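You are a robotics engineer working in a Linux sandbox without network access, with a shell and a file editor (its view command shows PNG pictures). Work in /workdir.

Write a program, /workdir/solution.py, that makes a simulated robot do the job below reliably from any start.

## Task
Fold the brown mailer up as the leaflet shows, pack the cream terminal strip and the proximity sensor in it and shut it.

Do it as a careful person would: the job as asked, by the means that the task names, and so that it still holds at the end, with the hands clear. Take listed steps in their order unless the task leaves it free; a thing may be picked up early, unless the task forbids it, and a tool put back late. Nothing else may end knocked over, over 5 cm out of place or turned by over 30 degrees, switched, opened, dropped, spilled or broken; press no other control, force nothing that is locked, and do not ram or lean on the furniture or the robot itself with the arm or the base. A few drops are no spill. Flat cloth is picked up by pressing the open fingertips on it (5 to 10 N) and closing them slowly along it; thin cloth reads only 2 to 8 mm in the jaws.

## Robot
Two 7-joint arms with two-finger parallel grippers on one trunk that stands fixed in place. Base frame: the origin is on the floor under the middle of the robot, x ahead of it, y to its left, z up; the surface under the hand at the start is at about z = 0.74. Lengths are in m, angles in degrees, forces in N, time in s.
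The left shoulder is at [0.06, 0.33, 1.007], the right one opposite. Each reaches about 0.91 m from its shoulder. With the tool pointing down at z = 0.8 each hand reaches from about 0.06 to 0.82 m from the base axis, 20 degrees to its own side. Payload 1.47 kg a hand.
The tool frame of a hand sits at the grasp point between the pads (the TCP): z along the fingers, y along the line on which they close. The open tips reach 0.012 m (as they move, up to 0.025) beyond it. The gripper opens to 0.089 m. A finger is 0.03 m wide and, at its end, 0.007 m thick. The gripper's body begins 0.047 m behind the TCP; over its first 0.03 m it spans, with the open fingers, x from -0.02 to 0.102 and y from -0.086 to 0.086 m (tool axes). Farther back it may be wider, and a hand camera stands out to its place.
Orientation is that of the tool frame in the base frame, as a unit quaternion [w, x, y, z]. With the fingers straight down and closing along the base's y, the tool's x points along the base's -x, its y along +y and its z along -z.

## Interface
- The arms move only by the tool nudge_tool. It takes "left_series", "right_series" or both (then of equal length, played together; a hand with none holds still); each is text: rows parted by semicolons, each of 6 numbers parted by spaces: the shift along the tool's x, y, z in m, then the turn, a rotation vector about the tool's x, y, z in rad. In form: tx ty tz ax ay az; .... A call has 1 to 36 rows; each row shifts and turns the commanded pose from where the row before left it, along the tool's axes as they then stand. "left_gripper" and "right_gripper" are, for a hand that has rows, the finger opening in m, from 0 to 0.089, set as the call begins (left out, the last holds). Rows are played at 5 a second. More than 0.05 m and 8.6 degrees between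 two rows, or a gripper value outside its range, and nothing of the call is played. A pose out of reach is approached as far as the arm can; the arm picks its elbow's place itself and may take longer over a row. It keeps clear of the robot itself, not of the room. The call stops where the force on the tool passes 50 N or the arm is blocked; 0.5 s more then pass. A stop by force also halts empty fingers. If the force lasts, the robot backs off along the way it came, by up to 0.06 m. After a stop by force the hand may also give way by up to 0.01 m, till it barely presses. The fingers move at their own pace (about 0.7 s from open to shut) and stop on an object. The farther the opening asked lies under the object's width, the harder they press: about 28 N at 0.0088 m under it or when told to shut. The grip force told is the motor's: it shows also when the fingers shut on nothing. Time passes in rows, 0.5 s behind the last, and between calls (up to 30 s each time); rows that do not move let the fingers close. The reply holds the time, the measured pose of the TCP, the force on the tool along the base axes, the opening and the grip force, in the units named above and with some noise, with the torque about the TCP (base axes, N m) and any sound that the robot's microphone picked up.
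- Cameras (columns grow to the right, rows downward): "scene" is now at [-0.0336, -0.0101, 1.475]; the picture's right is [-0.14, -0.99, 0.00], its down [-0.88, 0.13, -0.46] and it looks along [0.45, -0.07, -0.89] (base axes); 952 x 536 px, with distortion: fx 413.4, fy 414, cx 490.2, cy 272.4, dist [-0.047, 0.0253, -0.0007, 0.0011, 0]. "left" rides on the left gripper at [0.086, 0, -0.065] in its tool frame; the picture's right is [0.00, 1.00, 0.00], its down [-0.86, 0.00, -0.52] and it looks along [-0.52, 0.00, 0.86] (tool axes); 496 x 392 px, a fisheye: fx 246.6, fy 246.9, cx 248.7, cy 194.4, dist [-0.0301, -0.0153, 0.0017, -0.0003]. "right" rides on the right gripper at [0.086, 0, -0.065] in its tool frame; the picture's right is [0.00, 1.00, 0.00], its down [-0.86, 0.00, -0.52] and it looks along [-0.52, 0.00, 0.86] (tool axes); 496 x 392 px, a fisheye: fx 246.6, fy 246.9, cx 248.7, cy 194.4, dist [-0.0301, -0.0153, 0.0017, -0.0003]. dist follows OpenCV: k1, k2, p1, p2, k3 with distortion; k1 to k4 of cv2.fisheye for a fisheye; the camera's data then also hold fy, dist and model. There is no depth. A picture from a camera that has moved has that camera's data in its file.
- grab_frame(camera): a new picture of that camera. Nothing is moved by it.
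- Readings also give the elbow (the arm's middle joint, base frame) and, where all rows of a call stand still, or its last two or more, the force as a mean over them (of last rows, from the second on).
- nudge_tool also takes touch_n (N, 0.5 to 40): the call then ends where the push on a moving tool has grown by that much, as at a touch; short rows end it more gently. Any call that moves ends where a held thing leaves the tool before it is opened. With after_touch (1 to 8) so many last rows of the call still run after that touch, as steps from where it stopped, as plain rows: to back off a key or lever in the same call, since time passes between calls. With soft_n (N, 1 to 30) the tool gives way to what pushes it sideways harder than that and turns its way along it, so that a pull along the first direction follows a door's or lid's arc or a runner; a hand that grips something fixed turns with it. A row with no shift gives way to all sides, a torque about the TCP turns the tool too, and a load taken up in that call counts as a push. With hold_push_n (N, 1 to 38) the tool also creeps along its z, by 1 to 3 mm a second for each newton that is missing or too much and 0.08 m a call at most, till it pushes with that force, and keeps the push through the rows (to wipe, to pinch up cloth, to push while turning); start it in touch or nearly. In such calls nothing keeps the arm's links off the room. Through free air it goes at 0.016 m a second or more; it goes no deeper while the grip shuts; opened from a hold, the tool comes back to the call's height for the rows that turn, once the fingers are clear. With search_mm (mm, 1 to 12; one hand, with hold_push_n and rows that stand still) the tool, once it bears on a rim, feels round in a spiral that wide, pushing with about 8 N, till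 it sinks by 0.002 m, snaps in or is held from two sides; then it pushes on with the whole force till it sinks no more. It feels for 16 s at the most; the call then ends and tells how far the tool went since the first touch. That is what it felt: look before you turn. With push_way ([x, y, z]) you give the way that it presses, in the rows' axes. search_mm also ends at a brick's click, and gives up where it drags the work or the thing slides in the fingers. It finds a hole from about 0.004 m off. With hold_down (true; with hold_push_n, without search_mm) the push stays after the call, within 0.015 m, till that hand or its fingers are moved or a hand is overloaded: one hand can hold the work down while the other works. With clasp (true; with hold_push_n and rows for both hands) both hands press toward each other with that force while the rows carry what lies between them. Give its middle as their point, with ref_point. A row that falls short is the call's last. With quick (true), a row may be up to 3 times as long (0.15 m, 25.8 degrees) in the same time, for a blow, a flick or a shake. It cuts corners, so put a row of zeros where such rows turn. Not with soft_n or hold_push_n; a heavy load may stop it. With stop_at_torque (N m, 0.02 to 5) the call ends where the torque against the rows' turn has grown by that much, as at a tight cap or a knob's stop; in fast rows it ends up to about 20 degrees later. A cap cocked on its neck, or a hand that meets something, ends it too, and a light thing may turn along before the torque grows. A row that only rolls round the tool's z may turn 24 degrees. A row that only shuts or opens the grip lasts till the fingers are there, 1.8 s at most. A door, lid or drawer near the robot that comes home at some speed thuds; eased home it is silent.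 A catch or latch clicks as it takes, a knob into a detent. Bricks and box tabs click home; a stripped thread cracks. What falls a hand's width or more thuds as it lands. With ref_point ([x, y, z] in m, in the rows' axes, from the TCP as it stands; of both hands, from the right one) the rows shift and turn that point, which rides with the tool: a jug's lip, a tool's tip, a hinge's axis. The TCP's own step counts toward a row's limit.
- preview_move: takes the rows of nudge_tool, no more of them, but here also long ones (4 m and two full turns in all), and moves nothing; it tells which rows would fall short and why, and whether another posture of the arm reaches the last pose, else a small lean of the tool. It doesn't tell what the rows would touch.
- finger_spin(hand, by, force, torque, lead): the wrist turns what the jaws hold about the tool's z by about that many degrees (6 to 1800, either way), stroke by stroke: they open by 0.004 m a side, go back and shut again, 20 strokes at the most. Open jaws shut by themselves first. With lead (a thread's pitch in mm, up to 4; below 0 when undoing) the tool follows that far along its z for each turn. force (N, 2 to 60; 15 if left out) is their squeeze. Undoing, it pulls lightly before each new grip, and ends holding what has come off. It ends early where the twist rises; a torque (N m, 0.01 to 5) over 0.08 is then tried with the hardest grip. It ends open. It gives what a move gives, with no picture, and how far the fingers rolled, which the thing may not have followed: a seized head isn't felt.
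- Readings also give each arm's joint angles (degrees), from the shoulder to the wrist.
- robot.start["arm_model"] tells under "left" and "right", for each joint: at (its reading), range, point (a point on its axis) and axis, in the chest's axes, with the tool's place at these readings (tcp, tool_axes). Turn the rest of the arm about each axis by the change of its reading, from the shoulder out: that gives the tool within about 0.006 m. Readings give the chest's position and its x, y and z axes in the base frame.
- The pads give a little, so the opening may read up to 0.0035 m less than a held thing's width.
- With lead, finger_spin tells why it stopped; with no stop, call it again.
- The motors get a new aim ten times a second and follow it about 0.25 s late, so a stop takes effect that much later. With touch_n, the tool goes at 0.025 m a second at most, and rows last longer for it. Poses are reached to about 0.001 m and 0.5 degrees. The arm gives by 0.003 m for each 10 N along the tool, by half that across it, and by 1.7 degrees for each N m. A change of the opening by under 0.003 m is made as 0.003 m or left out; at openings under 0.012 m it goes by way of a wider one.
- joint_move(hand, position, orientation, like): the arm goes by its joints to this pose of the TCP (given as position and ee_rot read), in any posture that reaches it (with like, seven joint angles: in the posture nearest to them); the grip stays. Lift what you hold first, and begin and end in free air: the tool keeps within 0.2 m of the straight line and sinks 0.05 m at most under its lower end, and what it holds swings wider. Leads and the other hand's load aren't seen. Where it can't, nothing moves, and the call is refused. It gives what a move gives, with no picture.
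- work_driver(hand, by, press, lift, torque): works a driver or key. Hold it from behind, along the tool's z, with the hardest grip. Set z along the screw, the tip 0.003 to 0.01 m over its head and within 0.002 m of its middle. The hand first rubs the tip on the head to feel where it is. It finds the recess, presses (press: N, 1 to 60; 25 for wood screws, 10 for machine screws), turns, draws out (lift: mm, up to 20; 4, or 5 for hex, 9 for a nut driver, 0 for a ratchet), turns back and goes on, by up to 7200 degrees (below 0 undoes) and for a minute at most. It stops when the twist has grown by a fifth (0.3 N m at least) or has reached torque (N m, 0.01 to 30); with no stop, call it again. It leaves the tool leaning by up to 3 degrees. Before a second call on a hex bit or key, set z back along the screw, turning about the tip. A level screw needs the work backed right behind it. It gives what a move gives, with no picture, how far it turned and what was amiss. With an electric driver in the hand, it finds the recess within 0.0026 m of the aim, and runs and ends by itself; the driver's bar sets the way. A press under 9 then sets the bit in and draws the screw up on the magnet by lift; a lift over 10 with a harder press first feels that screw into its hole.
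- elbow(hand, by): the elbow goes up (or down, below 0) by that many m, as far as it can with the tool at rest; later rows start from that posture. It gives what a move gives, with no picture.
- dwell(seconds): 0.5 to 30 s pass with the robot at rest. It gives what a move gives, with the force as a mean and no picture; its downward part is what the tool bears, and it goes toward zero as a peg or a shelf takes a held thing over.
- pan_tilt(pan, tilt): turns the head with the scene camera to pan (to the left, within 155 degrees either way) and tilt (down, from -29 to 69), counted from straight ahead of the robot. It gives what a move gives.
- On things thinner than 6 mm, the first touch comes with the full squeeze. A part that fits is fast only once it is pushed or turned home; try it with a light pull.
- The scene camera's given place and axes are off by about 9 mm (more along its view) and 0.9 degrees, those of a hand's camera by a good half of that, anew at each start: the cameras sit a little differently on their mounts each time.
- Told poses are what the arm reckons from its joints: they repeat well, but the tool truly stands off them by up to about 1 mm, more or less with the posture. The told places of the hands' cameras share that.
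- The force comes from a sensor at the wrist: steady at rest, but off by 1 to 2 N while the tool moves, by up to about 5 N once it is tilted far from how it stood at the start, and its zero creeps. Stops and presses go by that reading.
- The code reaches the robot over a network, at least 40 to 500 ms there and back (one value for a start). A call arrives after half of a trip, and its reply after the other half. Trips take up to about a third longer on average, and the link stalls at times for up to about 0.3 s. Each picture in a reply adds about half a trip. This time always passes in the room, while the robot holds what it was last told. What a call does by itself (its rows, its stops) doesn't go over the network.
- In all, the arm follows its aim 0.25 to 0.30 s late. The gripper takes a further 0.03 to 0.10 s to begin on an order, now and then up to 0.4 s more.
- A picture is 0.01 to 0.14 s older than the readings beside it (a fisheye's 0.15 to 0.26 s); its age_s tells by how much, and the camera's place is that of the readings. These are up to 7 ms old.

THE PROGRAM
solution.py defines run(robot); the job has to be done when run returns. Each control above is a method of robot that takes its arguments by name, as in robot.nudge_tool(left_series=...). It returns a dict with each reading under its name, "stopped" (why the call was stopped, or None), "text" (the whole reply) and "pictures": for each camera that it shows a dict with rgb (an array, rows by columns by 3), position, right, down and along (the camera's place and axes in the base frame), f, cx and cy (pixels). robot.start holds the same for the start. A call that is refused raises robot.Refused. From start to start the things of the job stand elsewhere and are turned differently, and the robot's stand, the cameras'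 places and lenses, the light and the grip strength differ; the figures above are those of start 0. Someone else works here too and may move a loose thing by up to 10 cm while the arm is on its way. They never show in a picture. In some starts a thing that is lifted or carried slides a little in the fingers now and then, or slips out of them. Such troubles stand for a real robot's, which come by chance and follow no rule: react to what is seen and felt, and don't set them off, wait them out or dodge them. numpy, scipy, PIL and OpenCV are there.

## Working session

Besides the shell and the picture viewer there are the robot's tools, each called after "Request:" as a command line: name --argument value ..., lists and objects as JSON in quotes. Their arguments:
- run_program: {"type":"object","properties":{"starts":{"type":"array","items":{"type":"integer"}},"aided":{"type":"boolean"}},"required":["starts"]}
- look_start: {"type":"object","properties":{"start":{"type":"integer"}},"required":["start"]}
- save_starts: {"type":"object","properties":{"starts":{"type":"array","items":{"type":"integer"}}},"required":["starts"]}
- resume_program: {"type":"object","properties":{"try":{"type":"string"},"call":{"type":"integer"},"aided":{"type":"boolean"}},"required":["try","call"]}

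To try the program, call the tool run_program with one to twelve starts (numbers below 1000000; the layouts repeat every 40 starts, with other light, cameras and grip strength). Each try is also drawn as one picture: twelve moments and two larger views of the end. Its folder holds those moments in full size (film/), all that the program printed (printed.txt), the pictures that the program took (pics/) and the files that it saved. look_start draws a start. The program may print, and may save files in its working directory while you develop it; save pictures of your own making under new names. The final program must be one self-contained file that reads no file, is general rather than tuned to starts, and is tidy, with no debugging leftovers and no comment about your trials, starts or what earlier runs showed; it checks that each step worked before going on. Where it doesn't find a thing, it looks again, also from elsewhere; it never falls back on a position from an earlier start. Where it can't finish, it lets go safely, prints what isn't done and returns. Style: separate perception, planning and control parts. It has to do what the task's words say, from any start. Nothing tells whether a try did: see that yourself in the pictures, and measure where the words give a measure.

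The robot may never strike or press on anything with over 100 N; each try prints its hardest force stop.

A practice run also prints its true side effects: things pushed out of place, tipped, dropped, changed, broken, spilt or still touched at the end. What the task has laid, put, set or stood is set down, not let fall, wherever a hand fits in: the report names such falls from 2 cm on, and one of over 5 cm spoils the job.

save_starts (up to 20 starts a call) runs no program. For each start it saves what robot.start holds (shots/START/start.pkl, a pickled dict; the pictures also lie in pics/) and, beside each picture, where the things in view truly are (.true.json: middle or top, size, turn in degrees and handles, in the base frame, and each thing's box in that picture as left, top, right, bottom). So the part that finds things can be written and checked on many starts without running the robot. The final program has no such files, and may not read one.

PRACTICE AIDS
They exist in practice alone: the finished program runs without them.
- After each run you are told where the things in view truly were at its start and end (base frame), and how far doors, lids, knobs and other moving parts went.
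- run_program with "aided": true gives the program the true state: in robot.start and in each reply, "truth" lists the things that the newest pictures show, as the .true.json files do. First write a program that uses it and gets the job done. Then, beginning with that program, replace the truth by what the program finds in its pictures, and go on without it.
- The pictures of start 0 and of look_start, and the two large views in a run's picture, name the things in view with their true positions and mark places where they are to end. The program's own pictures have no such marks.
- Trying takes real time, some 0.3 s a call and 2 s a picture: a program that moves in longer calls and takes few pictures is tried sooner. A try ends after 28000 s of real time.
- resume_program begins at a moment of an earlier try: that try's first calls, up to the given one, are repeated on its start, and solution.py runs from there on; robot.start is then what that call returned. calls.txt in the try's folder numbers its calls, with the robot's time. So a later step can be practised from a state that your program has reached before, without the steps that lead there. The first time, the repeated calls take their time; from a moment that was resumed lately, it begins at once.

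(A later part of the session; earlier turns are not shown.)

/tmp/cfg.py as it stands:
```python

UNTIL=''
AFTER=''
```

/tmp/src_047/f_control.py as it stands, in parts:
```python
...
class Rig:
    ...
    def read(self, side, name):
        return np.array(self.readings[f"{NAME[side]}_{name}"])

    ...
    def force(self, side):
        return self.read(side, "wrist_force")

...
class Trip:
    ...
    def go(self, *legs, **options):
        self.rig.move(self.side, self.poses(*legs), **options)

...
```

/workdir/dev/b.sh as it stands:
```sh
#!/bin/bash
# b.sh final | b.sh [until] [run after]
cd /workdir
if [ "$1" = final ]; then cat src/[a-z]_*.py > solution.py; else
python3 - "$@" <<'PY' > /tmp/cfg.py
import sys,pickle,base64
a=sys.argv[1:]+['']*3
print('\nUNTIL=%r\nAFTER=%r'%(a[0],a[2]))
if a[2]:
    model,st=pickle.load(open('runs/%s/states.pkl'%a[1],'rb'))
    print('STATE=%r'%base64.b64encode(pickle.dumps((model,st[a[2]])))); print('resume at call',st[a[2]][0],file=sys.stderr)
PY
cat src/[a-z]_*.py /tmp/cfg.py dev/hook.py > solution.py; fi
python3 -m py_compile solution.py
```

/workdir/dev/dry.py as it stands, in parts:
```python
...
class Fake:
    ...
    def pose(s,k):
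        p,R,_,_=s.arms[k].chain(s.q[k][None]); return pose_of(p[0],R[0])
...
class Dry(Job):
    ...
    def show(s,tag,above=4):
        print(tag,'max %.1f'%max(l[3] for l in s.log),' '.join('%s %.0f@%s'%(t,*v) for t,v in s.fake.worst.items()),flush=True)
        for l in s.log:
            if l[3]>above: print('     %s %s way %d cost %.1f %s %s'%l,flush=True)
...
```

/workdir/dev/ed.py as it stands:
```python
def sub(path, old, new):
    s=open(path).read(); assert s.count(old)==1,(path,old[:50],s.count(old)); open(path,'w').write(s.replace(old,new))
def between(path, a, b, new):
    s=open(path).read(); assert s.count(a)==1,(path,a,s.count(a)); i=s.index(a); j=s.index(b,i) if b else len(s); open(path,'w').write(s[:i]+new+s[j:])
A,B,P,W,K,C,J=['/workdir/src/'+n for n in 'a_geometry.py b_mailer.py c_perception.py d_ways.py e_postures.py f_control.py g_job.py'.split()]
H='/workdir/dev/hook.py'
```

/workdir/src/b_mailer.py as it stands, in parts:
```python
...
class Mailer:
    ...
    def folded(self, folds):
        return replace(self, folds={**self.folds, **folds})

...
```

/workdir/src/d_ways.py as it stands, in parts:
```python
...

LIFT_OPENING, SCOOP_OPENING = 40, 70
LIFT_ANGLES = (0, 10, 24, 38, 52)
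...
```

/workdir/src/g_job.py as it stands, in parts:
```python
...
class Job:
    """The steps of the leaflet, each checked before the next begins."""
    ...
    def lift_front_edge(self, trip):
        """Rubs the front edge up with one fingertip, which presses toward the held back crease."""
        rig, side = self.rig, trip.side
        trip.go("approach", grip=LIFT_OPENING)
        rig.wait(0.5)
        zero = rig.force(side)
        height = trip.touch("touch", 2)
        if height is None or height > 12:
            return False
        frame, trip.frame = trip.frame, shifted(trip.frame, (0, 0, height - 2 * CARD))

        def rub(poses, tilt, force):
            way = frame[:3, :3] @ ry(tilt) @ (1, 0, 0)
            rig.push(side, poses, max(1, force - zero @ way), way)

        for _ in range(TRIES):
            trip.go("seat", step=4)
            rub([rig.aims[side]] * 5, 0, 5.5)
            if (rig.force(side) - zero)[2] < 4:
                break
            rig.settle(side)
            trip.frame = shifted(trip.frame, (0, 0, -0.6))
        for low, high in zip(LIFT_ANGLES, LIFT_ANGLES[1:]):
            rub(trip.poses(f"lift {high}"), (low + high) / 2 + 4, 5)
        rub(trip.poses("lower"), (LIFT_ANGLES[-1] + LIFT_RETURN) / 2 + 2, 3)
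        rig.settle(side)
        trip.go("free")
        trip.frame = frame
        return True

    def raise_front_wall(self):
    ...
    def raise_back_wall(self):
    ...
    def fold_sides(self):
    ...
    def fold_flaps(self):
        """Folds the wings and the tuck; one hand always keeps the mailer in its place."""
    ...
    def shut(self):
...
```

```bash
cd /workdir; sed -n 28,125p runs/048_start6/log.txt | dev/c 150; for r in 6 8; do sed -n '/tuck_in\/take/,$p' runs/048_start$r/log.txt | grep "FIND\|press\|take" | dev/c 170; done
```

```text
 33 48s go_home r p[ 27. -360.5 307.7] o88.7 f[ 0. -0.5 -0.2] T(385 -51 z0 y-3.0 t0) 
== done survey call 34 T(385 -51 z0 y-3.0 t0)
== raise_front_wall ()
 PLAN right way 0 cost 3.0 [ 23. -17. -38. 116. 11. 98. -14.] cpu 2.2
 PLAN left way 0 cost 3.0 [ 22. -18. -29. 119. 13. 97. -11.] cpu 2.2
 PLAN left way 0 cost 3.0 [ 22. -18. -29. 119. 13. 97. -11.] cpu 2.2
 35 61s swing l join p[-32.8 355.2 309. ] o88.7 f[ 0.1 0.6 -0.6] T(385 -51 z0 y-3.0 t0) 
 36 63s set_out l p[-36.2 350.3 298.5] o0.0 f[-0. 0.5 -0.4] T(385 -51 z0 y-3.0 t0) 
 37 66s approach l p[98.7 7.9 67.9] o0.0 f[-0. 0.6 -0.2] T(385 -51 z0 y-3.0 t0) 
 38 FIND 385.2 -50.8 -2.9 moved 0.1 err(0.2 0.2 0.1) ag 1.00 cpu 0.3 T(385 -51 z0 y-3.0 t0)
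 39 68s approach/approach l p[98.8 7.9 20.1] o0.0 f[-0. 0.2 -0.6] T(385 -51 z0 y-3.0 t0) 
 40 71s hold_down/touch l p[98.9 7.7 8.4] o0.0 f[0.3 0.1 0.8] T(385 -51 z1 y-3.0 t0) STOP r 8
 41 72s hold_down l p[100.6 6.4 6.6] o0.0 f[-8.6 6.6 26.5] T(387 -52 z1 y-3.0 t0) 
 42 FIND 387.3 -52.1 -3.1 moved 2.9 err(0.3 -0.1 -0.1) ag 1.00 cpu 0.3 T(387 -52 z1 y-3.0 t0)
 PLAN right way 0 cost 2.7 [ -1. -26. -11. 127. -4. 73. 83.] cpu 0.8
 43 76s swing r join p[ 53.7 -368.3 307.4] o88.7 f[-0.4 -0.2 -0.2] T(387 -52 z1 y-3.0 t0) 
 44 79s set_out r p[ 55.3 -368.5 295.9] o40.0 f[ 0. -0.4 0.1] T(387 -52 z1 y-3.0 t0) 
 45 84s lift_front_edge/approach r p[-88.3 -28.9 12.9] o40.0 f[-0. 0.2 -0.2] T(387 -52 z1 y-3.0 t0) 
 46 86s lift_front_edge r dwel p[-88.3 -29.1 12.4] o40.0 f[-0.1 0.1 -0.3] T(387 -52 z1 y-3.0 t0) 
 47 87s lift_front_edge/touch r p[-88.4 -28.5 5.5] o40.0 f[-0.2 -0.3 0.9] T(387 -52 z1 y-3.0 t0) STOP r 5: t
 48 90s lift_front_edge/seat r p[-98.3 -27.5 2.7] o40.0 f[-0.6 0.6 0.3] T(387 -53 z1 y-3.0 t0) 
 49 92s lift_front_edge r p[-96.8 -27.6 2.3] o41.3 f[-6. -1.3 4.1] T(388 -53 z1 y-3.0 t0) 
 50 95s lift_front_edge/seat r p[-97.6 -26.4 2.8] o40.8 f[-3.9 -0.8 6.1] T(392 -54 z1 y-3.0 t0) 
 51 97s lift_front_edge r p[-96.9 -26.1 2.7] o41.3 f[-5.2 -1.3 8.4] T(392 -54 z1 y-3.0 t0) 
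 52 100s lift_front_edge/seat r p[-100.3 -26.4 2.4] o42.5 f[-10. -4.4 18.1] T(392 -55 z1 y-2.0 t0) 
 53 102s lift_front_edge r p[-99.7 -26.4 2.5] o41.5 f[-6.6 -2.2 13.8] T(392 -55 z1 y-2.0 t0) 
 54 104s lift_front_edge r p[-82.4 -28.3 28.1] o40.0 f[-0.4 0.1 0. ] T(392 -55 z1 y-2.0 t0) 
 55 107s lift_front_edge r p[-57.2 -28.5 63.5] o40.0 f[-0.1 -0. -0.3] T(392 -55 z1 y-2.0 t0) 
 56 110s lift_front_edge r p[-24.8 -28.3 92.7] o40.0 f[-0.1 -0.2 0.1] T(392 -55 z1 y-2.0 t0) 
 57 113s lift_front_edge r p[ 13.5 -29.4 112.7] o40.0 f[-0.2 -0. 0. ] T(392 -55 z1 y-2.0 t0) 
 58 115s lift_front_edge r p[-15.8 -28.8 72.9] o40.0 f[-0.3 -0.3 -0.2] T(392 -55 z1 y-2.0 t0) 
 59 117s lift_front_edge/free r p[-109. -27.8 107.8] o40.0 f[-0.3 -0. -0.3] T(392 -55 z1 y-2.0 t0) 
 60 124s raise_front_wall/scoop r p[ 47.5 -27.2 150.8] o70.0 f[-0.5 -0.1 0.2] T(392 -55 z1 y-2.0 t0) 
 61 126s raise_front_wall/pinch r p[ 51.9 -27. 151.7] o70.0 f[-0.4 0.2 0. ] T(392 -55 z1 y-2.0 t0) 
 62 128s raise_front_wall r p[ 51.3 -26.9 146.1] o0.0 f[-0.2 -0.1 0.2] T(392 -55 z1 y-2.0 t0) 
 63 129s raise_front_wall r p[ 51.3 -26.7 151.4] o70.0 f[-0.2 -0.3 -0.1] T(392 -55 z1 y-2.0 t0) 
 64 131s raise_front_wall r p[ 51. -27.5 211.3] o70.0 f[-0.1 -0.1 -0.1] T(392 -55 z1 y-2.0 t0) 
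 65 133s go_home r p[ 48.9 -369.2 302.1] o70.0 f[ 0.1 -0.5 0.3] T(392 -55 z1 y-2.0 t0) 
 66 135s let_go/leave l p[89.5 11. 51.6] o0.0 f[ 0.4 0.2 -0.2] T(388 -53 z1 y-2.0 t0) 
 67 138s go_home l p[-43.3 355.3 297. ] o0.0 f[ 0.1 0.3 -0.4] T(388 -53 z1 y-2.0 t0) 
 68 FIND 388.6 -53.2 -2.2 moved 3.4 err(0.6 -0.2 -0.2) ag 1.00 cpu 0.3 T(388 -53 z1 y-2.0 t0)
 PLAN left way 0 cost 2.7 [ 22. -18. -29. 119. 13. 97. -11.] cpu 2.0
 69 142s swing l join p[-34.4 352.5 298.7] o0.0 f[ 0.2 0.5 -0.3] T(388 -53 z1 y-2.0 t0) 
 70 143s set_out l p[-34.5 352.6 298.6] o0.0 f[ 0.4 0.5 -0.3] T(388 -53 z1 y-2.0 t0) 
 71 147s approach l p[98.3 8.4 69.2] o0.0 f[0.5 0.3 0.2] T(388 -53 z1 y-2.0 t0) 
 72 FIND 388.6 -53.2 -2.2 moved 0.1 err(0.6 -0.2 -0.2) ag 1.00 cpu 0.3 T(388 -53 z1 y-2.0 t0)
 73 149s approach/approach l p[98.5 8.5 20.6] o0.0 f[ 0.2 0.4 -0.2] T(388 -53 z1 y-2.0 t0) 
 74 151s hold_down/touch l p[98.5 8.8 8.2] o0.0 f[0.7 0.4 0.6] T(388 -54 z1 y-2.0 t0) STOP r 8
 75 153s hold_down l p[100.4 7.1 6.6] o0.0 f[-7.7 6.3 26.3] T(391 -55 z1 y-2.0 t0) 
 76 FIND 391.0 -54.9 -2.3 moved 3.3 err(0.0 0.1 -0.3) ag 1.00 cpu 0.3 T(391 -55 z1 y-2.0 t0)
 PLAN right way 0 cost 2.1 [-43. -27. 22. 127. 12. 74. 67.] cpu 0.8
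 77 156s swing r join p[ 46.2 -366.3 301.5] o70.0 f[-0.1 0.2 0.1] T(391 -55 z1 y-2.0 t0) 
 78 157s set_out r p[ 46.9 -366.1 296.2] o40.0 f[-0.3 0.2 0.2] T(391 -55 z1 y-2.0 t0) 
 79 163s lift_front_edge/approach r p[-86.4 -26.9 13.7] o40.0 f[-0.3 0.1 0.1] T(391 -55 z1 y-2.0 t0) 
 80 164s lift_front_edge r dwel p[-86.2 -27.2 13.9] o40.0 f[-0.3 -0.1 0.1] T(391 -55 z1 y-2.0 t0) 
 81 166s lift_front_edge/touch r p[-86.1 -26.9 5.4] o40.0 f[-0.4 0.2 0.7] T(391 -55 z1 y-2.0 t0) STOP r 5: t
 82 169s lift_front_edge/seat r p[-98.7 -27.4 3.1] o40.5 f[-1.3 -0.1 -0.2] T(391 -55 z1 y-2.0 t0) 
 83 171s lift_front_edge r p[-97.4 -27.6 2.4] o40.8 f[-4.4 -0.7 1.7] T(392 -56 z1 y-2.0 t0) 
 84 174s lift_front_edge r p[-93.9 -28.2 32.1] o40.8 f[-5.1 0.6 -0.5] T(393 -56 z9 y-2.0 t8) F=3 B=8 
 85 176s lift_front_edge r p[-82.1 -28.3 72.7] o41.3 f[-6.5 -0.2 1.1] T(396 -56 z23 y-2.0 t20) F=8 B=16 lid=3 
 86 179s lift_front_edge r p[-59.9 -27.9 109.1] o41.3 f[-6. -0.8 2.5] T(402 -57 z33 y-2.0 t34) B=34 lid=0 
 87 182s lift_front_edge r p[-29.4 -28.2 140.4] o40.8 f[-4.9 -1.2 3.5] T(412 -57 z43 y-2.0 t49) B=48 
 88 184s lift_front_edge r p[-63. -28.3 106.5] o40.5 f[-1.8 0.3 0.5] T(402 -57 z33 y-2.0 t34) F=4 B=34 
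 89 186s lift_front_edge/free r p[-109.6 -26.4 109.5] o40.0 f[-0.4 -0.1 0.1] T(394 -56 z16 y-2.0 t16) F=1 B=15 
 90 193s raise_front_wall/scoop r p[ 46.9 -26.4 150.7] o70.5 f[-2.3 -0.7 0.3] T(431 -58 z56 y-2.0 t71) F=4 B=69 
 91 194s raise_front_wall/pinch r p[ 50.7 -26.4 151.3] o70.5 f[-1. -0.3 -0.2] T(434 -58 z59 y-2.0 t74) B=71 lid=4 
 92 196s raise_front_wall r p[ 50.4 -26.5 144.9] o2.7 f[-1.4 1.7 0. ] T(445 -58 z58 y-2.0 t86) F=2 B=85 lid=1 
 93 209s raise_front_wall r dwel p[ 50.7 -26.5 144.9] o2.7 f[-1.2 -0.5 0.1] T(445 -58 z58 y-2.0 t86) 
 94 213s raise_front_wall/rock r p[-22. -25. 113.1] o3.2 f[4.6 5.2 0.1] T(410 -57 z42 y-2.0 t46) F=40 B=45 
 95 215s let_go/leave l p[91.5 10.3 52.9] o0.0 f[ 0.1 0.4 -0.4] T(408 -58 z42 y-2.0 t45) F=43 
 96 218s go_home l p[-41.4 355.3 298.9] o0.0 f[ 0.3 0. -0.3] T(407 -58 z42 y-2.0 t45) 
 97 222s raise_front_wall/lay r p[-82.9 -26.5 32.2] o3.2 f[-0.2 -0.3 1.5] T(365 -57 z1 y-2.0 t0) F=87 B=42 
 98 226s raise_front_wall/drag r p[-12.9 37.4 32.1] o2.7 f[-1.1 -0.3 1.6] T(434 13 z2 y6.0 t1) 
 99 229s raise_front_wall/bend r p[13.5 41.3 22. ] o3.2 f[-1.8 -1. 7. ] T(437 12 z2 y5.0 t1) F=141 lfe=-5 rfe=-5 
100 242s raise_front_wall r dwel p[13.9 40.9 20.9] o2.7 f[ 0.6 -0.3 1.9] T(437 12 z1 y5.0 t1) lfe=-12 rfe=-12 
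101 246s raise_front_wall/ease r p[-13.9 38.2 32.4] o2.7 f[ 0.1 -0.5 0.4] T(433 14 z2 y6.0 t1) F=87 lfe=-1 rfe=-1 
102 249s let_go r p[-13.7 37. 32.1] o30.0 f[-0.3 -0.3 -0.2] T(433 14 z0 y6.0 t0) F=85 
103 250s let_go/leave r p[-18.2 36.7 92.3] o30.0 f[-0.4 -0.4 -0.6] T(433 14 z0 y6.0 t0) 
104 253s go_home r p[ 36.1 -282. 294.3] o30.0 f[ 0.1 -0.6 -0.1] T(433 14 z0 y6.0 t0) 
105 254s go_home l p[-41.2 403.1 298.8] o0.0 f[0.1 0.1 0.1] T(433 14 z0 y6.0 t0) 
107 256s look l dwel p[-32.2 339.8 298.8] o0.0 f[-0.1 0.1 -0.3] T(433 14 z0 y6.0 t0) 
108 FIND 435.0 13.8 6.0 moved 1.7 err(2.0 -0.2 -0.0) ag 0.96 cpu 0.4 back=40 T(433 14 z0 y6.0 t0)
== done raise_front_wall call 108 T(433 14 z0 y6.0 t0) F=85 B=41
== raise_back_wall ()
 PLAN right way 0 cost 1.2 [-30. -21. 11. 124. 30. 91. 60.] cpu 2.2
 PLAN left way 0 cost 1.2 [-11. -21. -8. 126. 26. 83. 72.] cpu 2.2
 PLAN right way 0 cost 1.2 [-30. -21. 11. 124. 30. 91. 60.] cpu 2.1
109 264s swing r join p[ -64.8 -311.6 298.3] o30.0 f[-0.5 -0.8 -0.3] T(433 14 z0 y6.0 t0) 
110 266s set_out r p[ -64.9 -311.7 298.9] o0.0 f[-0.5 -1.1 -0.3] T(433 14 z0 y6.0 t0) 
111 268s approach r p[ -0.5 -143.3 71.5] o0.0 f[-0.5 -0.7 -0.4] T(433 14 z0 y6.0 t0) 
112 FIND 434.4 13.6 5.8 moved 1.0 err(1.4 -0.4 -0.2) ag 0.96 cpu 0.4 back=42 T(433 14 z0 y6.0 t0)
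113 270s approach/approach r p[ -0.4 -142.9 22.6] o0.0 f[-0.2 -0.7 -0.4] T(433 14 z0 y6.0 t0) 
114 273s hold_down/touch r p[ 0.2 -143.2 10.7] o0.0 f[-0.4 -0.6 0.5] T(433 14 z1 y6.0 t0) STOP r 8: t
115 274s hold_down r p[ 0.6 -143.5 9.9] o0.0 f[-6.1 -1.7 19.6] T(433 14 z1 y6.0 t0) 
116 FIND 434.2 13.7 5.8 moved 0.2 err(1.2 -0.3 -0.2) ag 0.96 cpu 0.4 back=41 T(433 14 z1 y6.0 t0)
 PLAN left way 0 cost 0.9 [ 21. -27. -31. 125. 6. 79. 87.] cpu 1.0
117 279s swing l join p[ 15.6 342.7 297.6] o0.0 f[-0.3 -0.1 -0.1] T(433 14 z1 y6.0 t0) 
118 280s set_out l p[ 15.5 342.6 297.6] o0.0 f[-0.1 0. 0.1] T(433 14 z1 y6.0 t0) 
376 969s tuck_in/take over l p[-32.7 50.8 90.5] o0.0 f[ 1.8 -0.2 3.9] T(435 15 z0 y6.0 t0) lid=74 
380 981s shut/press l p[-38.7 50.8 64.2] o0.0 f[0.1 0.6 3.1] T(429 13 z0 y6.0 t0) F=89 lid=91 tuck=88 sensor(430 -12 z15 y7 t0) STOP stopped in r
384 FIND 429.7 12.8 5.6 moved 5.0 err(0.7 -0.2 -0.4) ag 1.00 cpu 0.4 lid=88 T(429 13 z0 y6.0 t0)
395 FIND 429.0 12.1 6.0 moved 1.9 err(0.0 -0.9 0.0) ag 1.00 cpu 0.6 lid=90 T(429 13 z0 y6.0 t0)
400 FIND 429.1 12.1 6.1 moved 0.2 err(0.1 -0.9 0.1) ag 1.00 cpu 0.5 lid=92 T(429 13 z0 y6.0 t0)
357 865s tuck_in/take over l p[-32.1 50.7 90.4] o0.0 f[ 1.9 -0.1 4.5] T(434 -72 z1 y-4.0 t0) lid=74 
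361 875s shut/press l p[-38. 51. 64.] o0.0 f[ 0.3 -0.1 3.7] T(428 -71 z0 y-4.0 t0) lid=91 tuck=88 sensor(426 -94 z15 y-5 t0) STOP r
365 FIND 429.0 -69.7 -3.8 moved 5.6 err(1.0 1.3 0.2) ag 1.00 cpu 0.4 lid=87 T(428 -71 z0 y-4.0 t0)
376 FIND 427.6 -71.0 -5.0 moved 4.4 err(-0.4 -0.0 -1.0) ag 1.00 cpu 0.5 lid=89 T(428 -71 z0 y-4.0 t0)
381 FIND 427.6 -71.1 -5.0 moved 0.2 err(-0.4 -0.1 -1.0) ag 1.00 cpu 0.5 lid=90 T(428 -71 z0 y-4.0 t0)
```

```bash
cd /workdir; for f in runs/04[2-8]_*/log.txt; do n=$(grep -c "lift_front_edge/touch" $f); [ $n -gt 0 ] && { echo "--- $f"; grep -A1 "lift_front_edge/touch\|lift_front_edge/seat" $f | grep -v "^--" | dev/c 170 | sed 's/lift_front_edge//; s/STOP.*//' | cut -d' ' -f4-; }; done 2>&1 | head -120
```

```text
--- runs/043_start6/log.txt
/touch r p[-89.4 -28.4 5.1] o40.5 f[-0.3 -0.5 0.8] T(386 -53 z1 y-3.0 t0) 
/seat r p[-98.5 -27. 2.8] o40.5 f[-0.5 0.1 -0.5] T(386 -53 z1 y-3.0 t0) 
 r dwel p[-98.5 -27. 2.8] o40.5 f[-0.3 -0. -0.2] T(386 -53 z1 y-3.0 t0) 
--- runs/044_start0/log.txt
/touch r p[-87.8 -29.4 4.8] o39.6 f[-0.2 0.1 0.9] T(331 31 z1 y12.0 t0) 
/seat r p[-98.8 -27.4 2.3] o39.6 f[-0.3 -0.1 -0.1] T(331 31 z1 y12.0 t0) 
 r dwel p[-98.8 -27.3 2.3] o39.6 f[-0.1 -0.1 -0.2] T(331 31 z1 y12.0 t0) 
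--- runs/044_start16/log.txt
/touch r p[-88.7 -28.6 5. ] o40.3 f[ 0.5 0. -0.1] T(597 31 z1 y18.0 t0) 
/seat r p[-99. -27.5 2.4] o40.3 f[-0.3 -0. 1.1] T(597 31 z1 y18.0 t0) 
 r dwel p[-99. -27.4 2.4] o40.3 f[-0.1 -0.2 0.8] T(597 31 z1 y18.0 t0) 
--- runs/044_start20/log.txt
/touch l p[-86.9 27.1 5. ] o40.3 f[-0.1 0.2 0.3] T(376 -201 z1 y-36.0 t0) 
/seat l p[-98.6 27.1 2.1] o40.3 f[-1.8 0.4 0.3] T(377 -201 z1 y-36.0 t0) 
 l dwel p[-98.1 27.1 2.4] o40.8 f[-1.9 0.7 -0.1] T(377 -201 z1 y-35.0 t0) 
--- runs/044_start6/log.txt
/touch r p[-88.4 -28. 5.3] o40.5 f[ 0.1 -0.6 1.5] T(386 -53 z1 y-3.0 t0) 
/seat r p[-98.6 -26.8 2.6] o40.5 f[-0.9 -0.2 -0.4] T(386 -53 z1 y-3.0 t0) 
 r dwel p[-98.6 -26.8 2.6] o40.5 f[-1.1 -0.3 -0.6] T(386 -53 z1 y-3.0 t0) 
--- runs/045_start13/log.txt
/touch l p[-87.9 27.5 5.1] o40.5 f[ 0.1 -0. 0.1] T(375 -197 z1 y13.0 t0) 
/seat l p[-98.3 26.4 2.5] o40.8 f[-2.1 0.5 -0.6] T(375 -197 z1 y13.0 t0) 
 l dwel p[-97.6 26.1 2.4] o40.8 f[-2.1 0.4 -0.5] T(376 -197 z1 y13.0 t0) 
--- runs/045_start16/log.txt
/touch r p[-87.1 -28.4 5. ] o40.3 f[ 0.1 -0.1 0.3] T(597 30 z1 y18.0 t0) 
/seat r p[-98.5 -26.8 2.4] o40.3 f[ 0.3 -0.3 0. ] T(597 30 z1 y18.0 t0) 
 r dwel p[-98.2 -26.9 2.2] o40.3 f[-0.3 0.7 1. ] T(598 30 z1 y18.0 t0) 
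--- runs/045_start30/log.txt
/touch r p[-87.4 -26.2 5.1] o40.2 f[-0.1 0.3 -0.2] T(462 -250 z1 y24.0 t0) 
/seat r p[-98.9 -28.1 2.3] o40.2 f[-2.1 0.2 -0.8] T(462 -250 z1 y24.0 t0) 
 r dwel p[-98.8 -28.1 2.4] o40.6 f[-2.7 -0.3 -0.9] T(462 -250 z1 y24.0 t0) 
--- runs/045_start6/log.txt
/touch r p[-86.8 -25.8 5.5] o40.5 f[ 0.2 -0.6 0.6] T(387 -53 z1 y-3.0 t0) 
/seat r p[-98.1 -27.4 2.8] o40.5 f[-0.9 -0.3 0.1] T(387 -53 z1 y-3.0 t0) 
 r dwel p[-98.1 -27.3 2.9] o40.5 f[-0.8 -0.1 -0.2] T(387 -53 z1 y-3.0 t0) 
--- runs/045_start8/log.txt
/touch l p[-89.3 29.7 5. ] o40.3 f[-0.2 0.1 0.5] T(313 -92 z1 y-9.0 t0) 
/seat l p[-98.4 26.2 2.9] o40.3 f[-0.4 -0.1 0.9] T(313 -92 z1 y-9.0 t0) 
 l dwel p[-98.4 26.2 3. ] o40.3 f[ 0.1 -0.3 1.1] T(313 -92 z1 y-9.0 t0) 
/touch l p[-86. 25.5 5.2] o40.0 f[-0. 0.1 0.2] T(314 -91 z1 y-8.0 t0) 
/seat l p[-98.8 26.5 2.6] o40.3 f[-1.1 -0.6 -0.1] T(314 -91 z1 y-8.0 t0) 
 l dwel p[-98.6 26.4 2.6] o40.3 f[-1.9 -0.3 -0.1] T(314 -91 z1 y-8.0 t0) 
--- runs/047_start13/log.txt
/touch l p[-86.1 26.4 5. ] o39.9 f[ 0.1 -0. 0.6] T(375 -196 z1 y13.0 t0) 
/seat l p[-98.8 27.2 2.1] o40.5 f[-1.3 -0.5 -0.2] T(375 -196 z1 y13.0 t0) 
 l p[-96.8 27.3 1.9] o40.8 f[-3.9 0.5 0.3] T(376 -195 z1 y13.0 t0) 
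--- runs/047_start16/log.txt
/touch r p[-88.9 -27.5 5. ] o40.3 f[ 0.3 -0.2 0.4] T(599 30 z1 y18.0 t0) 
/seat r p[-98.5 -27.4 2.3] o40.3 f[-0.1 0. 1.5] T(599 30 z1 y18.0 t0) 
 r p[-96.2 -27.5 2. ] o41.1 f[-4.3 -1.2 2.4] T(600 30 z1 y18.0 t0) 
--- runs/047_start20/log.txt
/touch l p[-87.5 26.5 4.8] o40.3 f[-0. 0.2 0.7] T(376 -201 z1 y-36.0 t0) 
/seat l p[-98.9 27.4 2.4] o40.3 f[-1.6 -0. 1. ] T(376 -201 z1 y-36.0 t0) 
 l p[-98.4 27.4 2. ] o41.1 f[-5.4 0.5 2.5] T(376 -201 z1 y-36.0 t0) 
--- runs/047_start25/log.txt
/touch l p[-89.7 27.4 4.9] o40.5 f[-0.2 -0.1 0.2] T(432 -69 z1 y2.0 t0) 
/seat l p[-98.3 27.6 2.1] o40.5 f[-1.1 -0.7 -0.2] T(432 -69 z1 y2.0 t0) 
 l p[-96.9 27.9 2. ] o41.1 f[-4.4 0.5 1.1] T(433 -68 z0 y2.0 t0) 
--- runs/047_start6/log.txt
/touch r p[-87.8 -29.6 5.5] o40.5 f[ 0. -0.1 0.4] T(387 -52 z1 y-3.0 t0) 
/seat r p[-99.2 -27.8 2.7] o40.5 f[-0.2 0.4 -0.1] T(387 -52 z1 y-3.0 t0) 
 r p[-96.6 -27.2 2.7] o41.5 f[-5.8 -1.4 3.8] T(388 -52 z1 y-3.0 t0) 
--- runs/047_start8/log.txt
/touch l p[-87. 27.4 5.5] o40.3 f[0.3 0.3 0.2] T(313 -92 z1 y-9.0 t0) 
/seat l p[-99. 27. 2.3] o40.3 f[-0.4 0.4 0.1] T(313 -92 z1 y-9.0 t0) 
 l p[-96.9 26.7 2.3] o41.1 f[-4.5 1. 1.8] T(315 -92 z1 y-8.0 t0) 
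--- runs/048_start16/log.txt
/touch r p[-88.9 -27.8 5.2] o40.3 f[-0.2 -0.2 0.5] T(600 30 z1 y18.0 t0) 
/seat r p[-98.4 -27.5 2.3] o40.3 f[-0.3 -0.2 1.1] T(600 30 z1 y18.0 t0) 
 r p[-96.2 -27.6 2.2] o41.1 f[-5.2 -0.7 3.6] T(600 30 z1 y18.0 t0) 
--- runs/048_start41/log.txt
/touch l p[-86.2 27.2 5.4] o40.0 f[0. 0.2 0.6] T(362 -122 z1 y-21.0 t0) 
/seat l p[-98.4 26.4 2.6] o40.0 f[-1. -0.2 1.2] T(362 -122 z1 y-21.0 t0) 
 l p[-97. 27. 2.5] o40.8 f[-5. 0.8 2.9] T(363 -122 z1 y-21.0 t0) 
--- runs/048_start42/log.txt
/touch l p[-87.5 25.9 5. ] o40.3 f[0.2 0. 0.5] T(377 -90 z1 y26.0 t0) 
/seat l p[-99. 26. 2.2] o40.3 f[-1.3 0.2 2. ] T(377 -90 z1 y26.0 t0) 
 l p[-96.2 27.4 2.2] o41.3 f[-4.6 -0.4 2.4] T(378 -89 z1 y26.0 t0) 
--- runs/048_start43/log.txt
/touch r p[-88.5 -26.9 5.3] o39.5 f[-0.7 0.1 0.7] T(391 -79 z1 y11.0 t0) 
/seat r p[-99.7 -27.3 2.2] o39.9 f[-2. 0.4 0.6] T(391 -79 z1 y11.0 t0) 
 r p[-98.3 -27.6 2.1] o40.9 f[-5.1 -1.8 2.9] T(392 -79 z1 y11.0 t0) 
--- runs/048_start6/log.txt
/touch r p[-88.4 -28.5 5.5] o40.0 f[-0.2 -0.3 0.9] T(387 -52 z1 y-3.0 t0) 
/seat r p[-98.3 -27.5 2.7] o40.0 f[-0.6 0.6 0.3] T(387 -53 z1 y-3.0 t0) 
 r p[-96.8 -27.6 2.3] o41.3 f[-6. -1.3 4.1] T(388 -53 z1 y-3.0 t0) 
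/seat r p[-97.6 -26.4 2.8] o40.8 f[-3.9 -0.8 6.1] T(392 -54 z1 y-3.0 t0) 
 r p[-96.9 -26.1 2.7] o41.3 f[-5.2 -1.3 8.4] T(392 -54 z1 y-3.0 t0) 
/seat r p[-100.3 -26.4 2.4] o42.5 f[-10. -4.4 18.1] T(392 -55 z1 y-2.0 t0) 
 r p[-99.7 -26.4 2.5] o41.5 f[-6.6 -2.2 13.8] T(392 -55 z1 y-2.0 t0) 
/touch r p[-86.1 -26.9 5.4] o40.0 f[-0.4 0.2 0.7] T(391 -55 z1 y-2.0 t0) 
/seat r p[-98.7 -27.4 3.1] o40.5 f[-1.3 -0.1 -0.2] T(391 -55 z1 y-2.0 t0) 
 r p[-97.4 -27.6 2.4] o40.8 f[-4.4 -0.7 1.7] T(392 -56 z1 y-2.0 t0) 
--- runs/048_start8/log.txt
/touch l p[-87.5 26.9 5.7] o40.3 f[-0. 0.2 0.6] T(313 -92 z1 y-9.0 t0) 
/seat l p[-99. 26.9 2.4] o40.3 f[-0.3 0.3 0.3] T(313 -92 z1 y-9.0 t0) 
 l p[-96.8 27. 2.3] o41.1 f[-4.7 0.1 1.5] T(315 -92 z1 y-8.0 t0) 
```

```bash
cd /workdir; grep -A9 -m1 "lift_front_edge/touch" runs/045_start8/log.txt | dev/c 170; for f in runs/04[78]_*/log.txt; do grep -A3 -m1 "lift_front_edge/seat" $f | tail -2 | dev/c 170 | cut -d' ' -f5-; done
```

```text
 46 76s lift_front_edge/touch l p[-89.3 29.7 5. ] o40.3 f[-0.2 0.1 0.5] T(313 -92 z1 y-9.0 t0) STOP r 4
 47 79s lift_front_edge/seat l p[-98.4 26.2 2.9] o40.3 f[-0.4 -0.1 0.9] T(313 -92 z1 y-9.0 t0) 
 48 80s lift_front_edge l dwel p[-98.4 26.2 3. ] o40.3 f[ 0.1 -0.3 1.1] T(313 -92 z1 y-9.0 t0) 
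 49 81s lift_front_edge l p[-95.5 25.7 4.4] o41.1 f[-3.3 0.3 5.3] T(313 -92 z1 y-9.0 t0) 
 50 84s lift_front_edge l p[-74. 26.7 30.5] o40.3 f[ 0.1 0.3 -0.1] T(313 -92 z1 y-9.0 t0) 
 51 87s lift_front_edge l p[-42.1 27.2 63. ] o40.3 f[-0.3 0.1 0. ] T(313 -92 z1 y-9.0 t0) 
 52 89s lift_front_edge l p[-3.8 27.1 87.6] o40.3 f[-0.2 -0. -0.2] T(313 -92 z1 y-9.0 t0) 
 53 92s lift_front_edge l p[ 40.4 27.7 100.6] o40.3 f[-0.1 0.2 0.2] T(313 -92 z1 y-9.0 t0) 
 54 94s lift_front_edge l p[13.8 27.5 58.2] o40.3 f[0. 0. 0.4] T(313 -92 z1 y-9.0 t0) 
 55 96s lift_front_edge/free l p[-109. 26.8 109.7] o40.3 f[0.1 0.2 0.2] T(313 -92 z1 y-9.0 t0) 
l p[-93.2 27.8 30.2] o41.1 f[-5.2 0.9 -0.6] T(377 -195 z9 y13.0 t8) F=3 B=8 
l p[-81.5 27.7 71.8] o41.1 f[-5.9 0.6 0.4] T(380 -194 z22 y13.0 t20) F=7 B=18 lid=2 
r p[-93.1 -27.5 30. ] o41.1 f[-4.7 -0.8 0. ] T(601 31 z8 y18.0 t8) F=3 B=8 
r p[-81.2 -27.6 70.3] o41.1 f[-5.7 -0.9 0.5] T(604 32 z20 y18.0 t20) F=7 B=20 
l p[-95.5 28. 29.4] o41.1 f[-5.6 1. -0.3] T(377 -201 z8 y-36.0 t8) F=3 B=8 
l p[-84.1 27.8 71.4] o41.1 f[-5.7 0. 0.7] T(379 -203 z23 y-36.0 t20) F=7 B=17 lid=3 
l p[-92.9 28.1 30.5] o41.1 f[-5. 2.1 -0.4] T(435 -68 z9 y2.0 t8) F=3 B=8 
l p[-80.7 28.2 70.8] o41.5 f[-6.2 2.1 0.5] T(438 -68 z21 y2.0 t20) F=7 B=19 
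r p[-93.1 -28.3 31.5] o41.3 f[-5.3 -1. 0. ] T(390 -53 z9 y-3.0 t8) F=3 B=8 
r p[-81.7 -28.3 72.7] o41.5 f[-6.3 -0.3 0.7] T(393 -53 z23 y-3.0 t20) F=8 B=17 lid=3 
l p[-92.7 27.1 31.1] o41.1 f[-5.6 1. -0.1] T(316 -92 z9 y-8.0 t8) F=3 B=8 
l p[-81.1 27.3 72.3] o41.6 f[-6.8 1.7 0.9] T(319 -93 z23 y-8.0 t20) F=7 B=17 lid=3 
r p[-93. -28. 29.4] o41.6 f[-6.3 -0.8 -0.1] T(601 30 z8 y18.0 t8) F=3 B=8 
r p[-81.1 -28. 70.4] o41.1 f[-5.5 -0.8 0.9] T(604 31 z20 y18.0 t20) F=7 B=20 
l p[-93.6 28. 30.9] o40.8 f[-4.5 0.4 -0.3] T(365 -122 z9 y-21.0 t8) F=3 B=8 
l p[-82.3 27.9 71.1] o41.3 f[-6. 1.5 0.9] T(367 -123 z22 y-21.0 t19) F=7 B=16 lid=3 
l p[-92.4 28.5 30.6] o41.3 f[-5.6 0.9 -0.3] T(379 -88 z9 y26.0 t8) F=3 B=8 
l p[-80.1 28.5 70.8] o41.6 f[-6.6 1.1 0.9] T(382 -86 z21 y26.0 t20) F=7 B=20 
r p[-94.5 -28. 31.4] o40.9 f[-5.3 -2.8 -0.4] T(394 -80 z9 y11.0 t8) F=3 B=8 
r p[-81.8 -27.8 72.2] o40.9 f[-5. -2.4 0. ] T(397 -79 z21 y11.0 t21) F=7 B=20 
r p[-97.6 -26.4 2.8] o40.8 f[-3.9 -0.8 6.1] T(392 -54 z1 y-3.0 t0) 
r p[-96.9 -26.1 2.7] o41.3 f[-5.2 -1.3 8.4] T(392 -54 z1 y-3.0 t0) 
l p[-92.4 27.2 31. ] o41.1 f[-5.8 1.3 0.1] T(317 -92 z9 y-8.0 t8) F=3 B=8 
l p[-81.1 27.5 72.6] o41.6 f[-6.3 1.3 1. ] T(320 -92 z24 y-8.0 t20) F=7 B=16 lid=4 
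```

```bash
cd /workdir; cat > /tmp/e.py <<'E'
exec(open('/workdir/dev/ed.py').read())
sub(W,"LIFT_OPENING, SCOOP_OPENING = 40, 70","LIFT_OPENING, SCOOP_OPENING = 60, 70")
sub(J,'''            trip.go("seat", step=4)
            rub([rig.aims[side]] * 5, 0, 5.5)
            if (rig.force(side) - zero)[2] < 4:
                break
''','''            trip.go("seat", step=4)
            seated = rig.pose(side)[2, 3]
            rub([rig.aims[side]] * 5, 0, 5.5)
            rides_up = rig.pose(side)[2, 3] > seated + 0.5
            if not rides_up:
                break
''')
E
python3 /tmp/e.py; cat > dev/sweep.py <<'E'
exec(open('/workdir/dev/dry.py').read())
holds_doubled_card=lambda *a: True
Job.measure_lid=lambda s: 90
def rest(j):
    j.raise_back_wall(); j.fold_sides(); j.fold_flaps(); j.shut()
if sys.argv[1]=='0':
  for x in map(int,sys.argv[2:]):
    for y,yaw in ((0,-8),(15,9),(-90,-7),(-90,0),(-170,-7),(90,8)):
        j=Dry(6,(x,y,yaw)); j.rig.opening=lambda side: 7.0
        j.mailer=j.mailer.folded({'lid':0})
        rest(j); j.show((x,y,yaw),6)
else:
  for n in range(int(sys.argv[2]),int(sys.argv[3])):
    j=Dry(n); m=j.mailer; j.raise_front_wall(); j.show((n,round(m.x),round(m.y),m.yaw),6)
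E
nproc; (for x in 415 450 510; do timeout 560 python3 dev/sweep.py 0 $x > /tmp/sw$x.txt 2>&1 & done; wait); cat /tmp/sw4*.txt /tmp/sw5*.txt
```

```text
2
(415, 0, -8) max 4.4 other 30@tuck_in body 16@roll_in limit 8@roll_in miss -0@fold_sides
(415, 15, 9) max 4.6 other 30@tuck_in body 17@tuck_in limit 11@fold_ears miss -0@fold_ears
(415, -90, -7) max 3.6 other 30@tuck_in body 29@tuck_in limit 10@roll_in miss -0@tuck_in
(415, -90, 0) max 4.7 other 30@tuck_in body 48@pinch_front limit 9@tuck_in miss -0@roll_in
(415, -170, -7) max 6.2 other 30@tuck_in body -5@tuck_in limit 5@tuck_in miss -0@roll_in
     fold_flaps l way 0 cost 6.2 [ 10. -22. -16. 131.  39.  83. -21.] 
(415, 90, 8) max 4.0 other 30@tuck_in body 12@tuck_in limit 9@roll_in miss -0@roll_in
(450, 0, -8) max 5.5 other 30@tuck_in body -8@tuck_in limit 14@roll_in miss -0@roll_in
(450, 15, 9) max 3.3 other 30@tuck_in body 3@tuck_in limit 16@roll_in miss -0@roll_in
(450, -90, -7) max 3.9 other 30@tuck_in body 47@tuck_in limit 13@tuck_in miss -0@tuck_in
(450, -90, 0) max 5.7 other 30@tuck_in body 9@tuck_in limit 8@roll_in miss -0@roll_in
(450, -170, -7) max 6.1 other 30@tuck_in body -6@tuck_in limit 9@tuck_in miss -0@roll_in
     fold_flaps l way 0 cost 6.1 [ 10. -22. -16. 131.  39.  83. -21.] 
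(450, 90, 8) max 3.9 other 30@tuck_in body 22@tuck_in limit 13@tuck_in miss -0@roll_in
(510, 0, -8) max 4.3 other 30@tuck_in body 36@tuck_in limit 4@tuck_in miss -0@roll_in
(510, 15, 9) max 3.8 other 30@tuck_in body 15@tuck_in limit 11@tuck_in miss -0@roll_in
(510, -90, -7) max 2.8 other 44@tuck_in body 18@tuck_in limit 15@roll_in miss -0@roll_in
(510, -90, 0) max 2.5 other 44@tuck_in body 42@tuck_in limit 16@roll_in miss -0@roll_in
(510, -170, -7) max 5.3 other 44@tuck_in body 41@roll_in limit 16@tuck_in miss -0@roll_in
(510, 90, 8) max 3.2 other 30@tuck_in body 19@tuck_in limit 20@tuck_in miss -0@roll_in
```

```bash
cd /workdir; dev/b.sh
```

```text
(no output)
```

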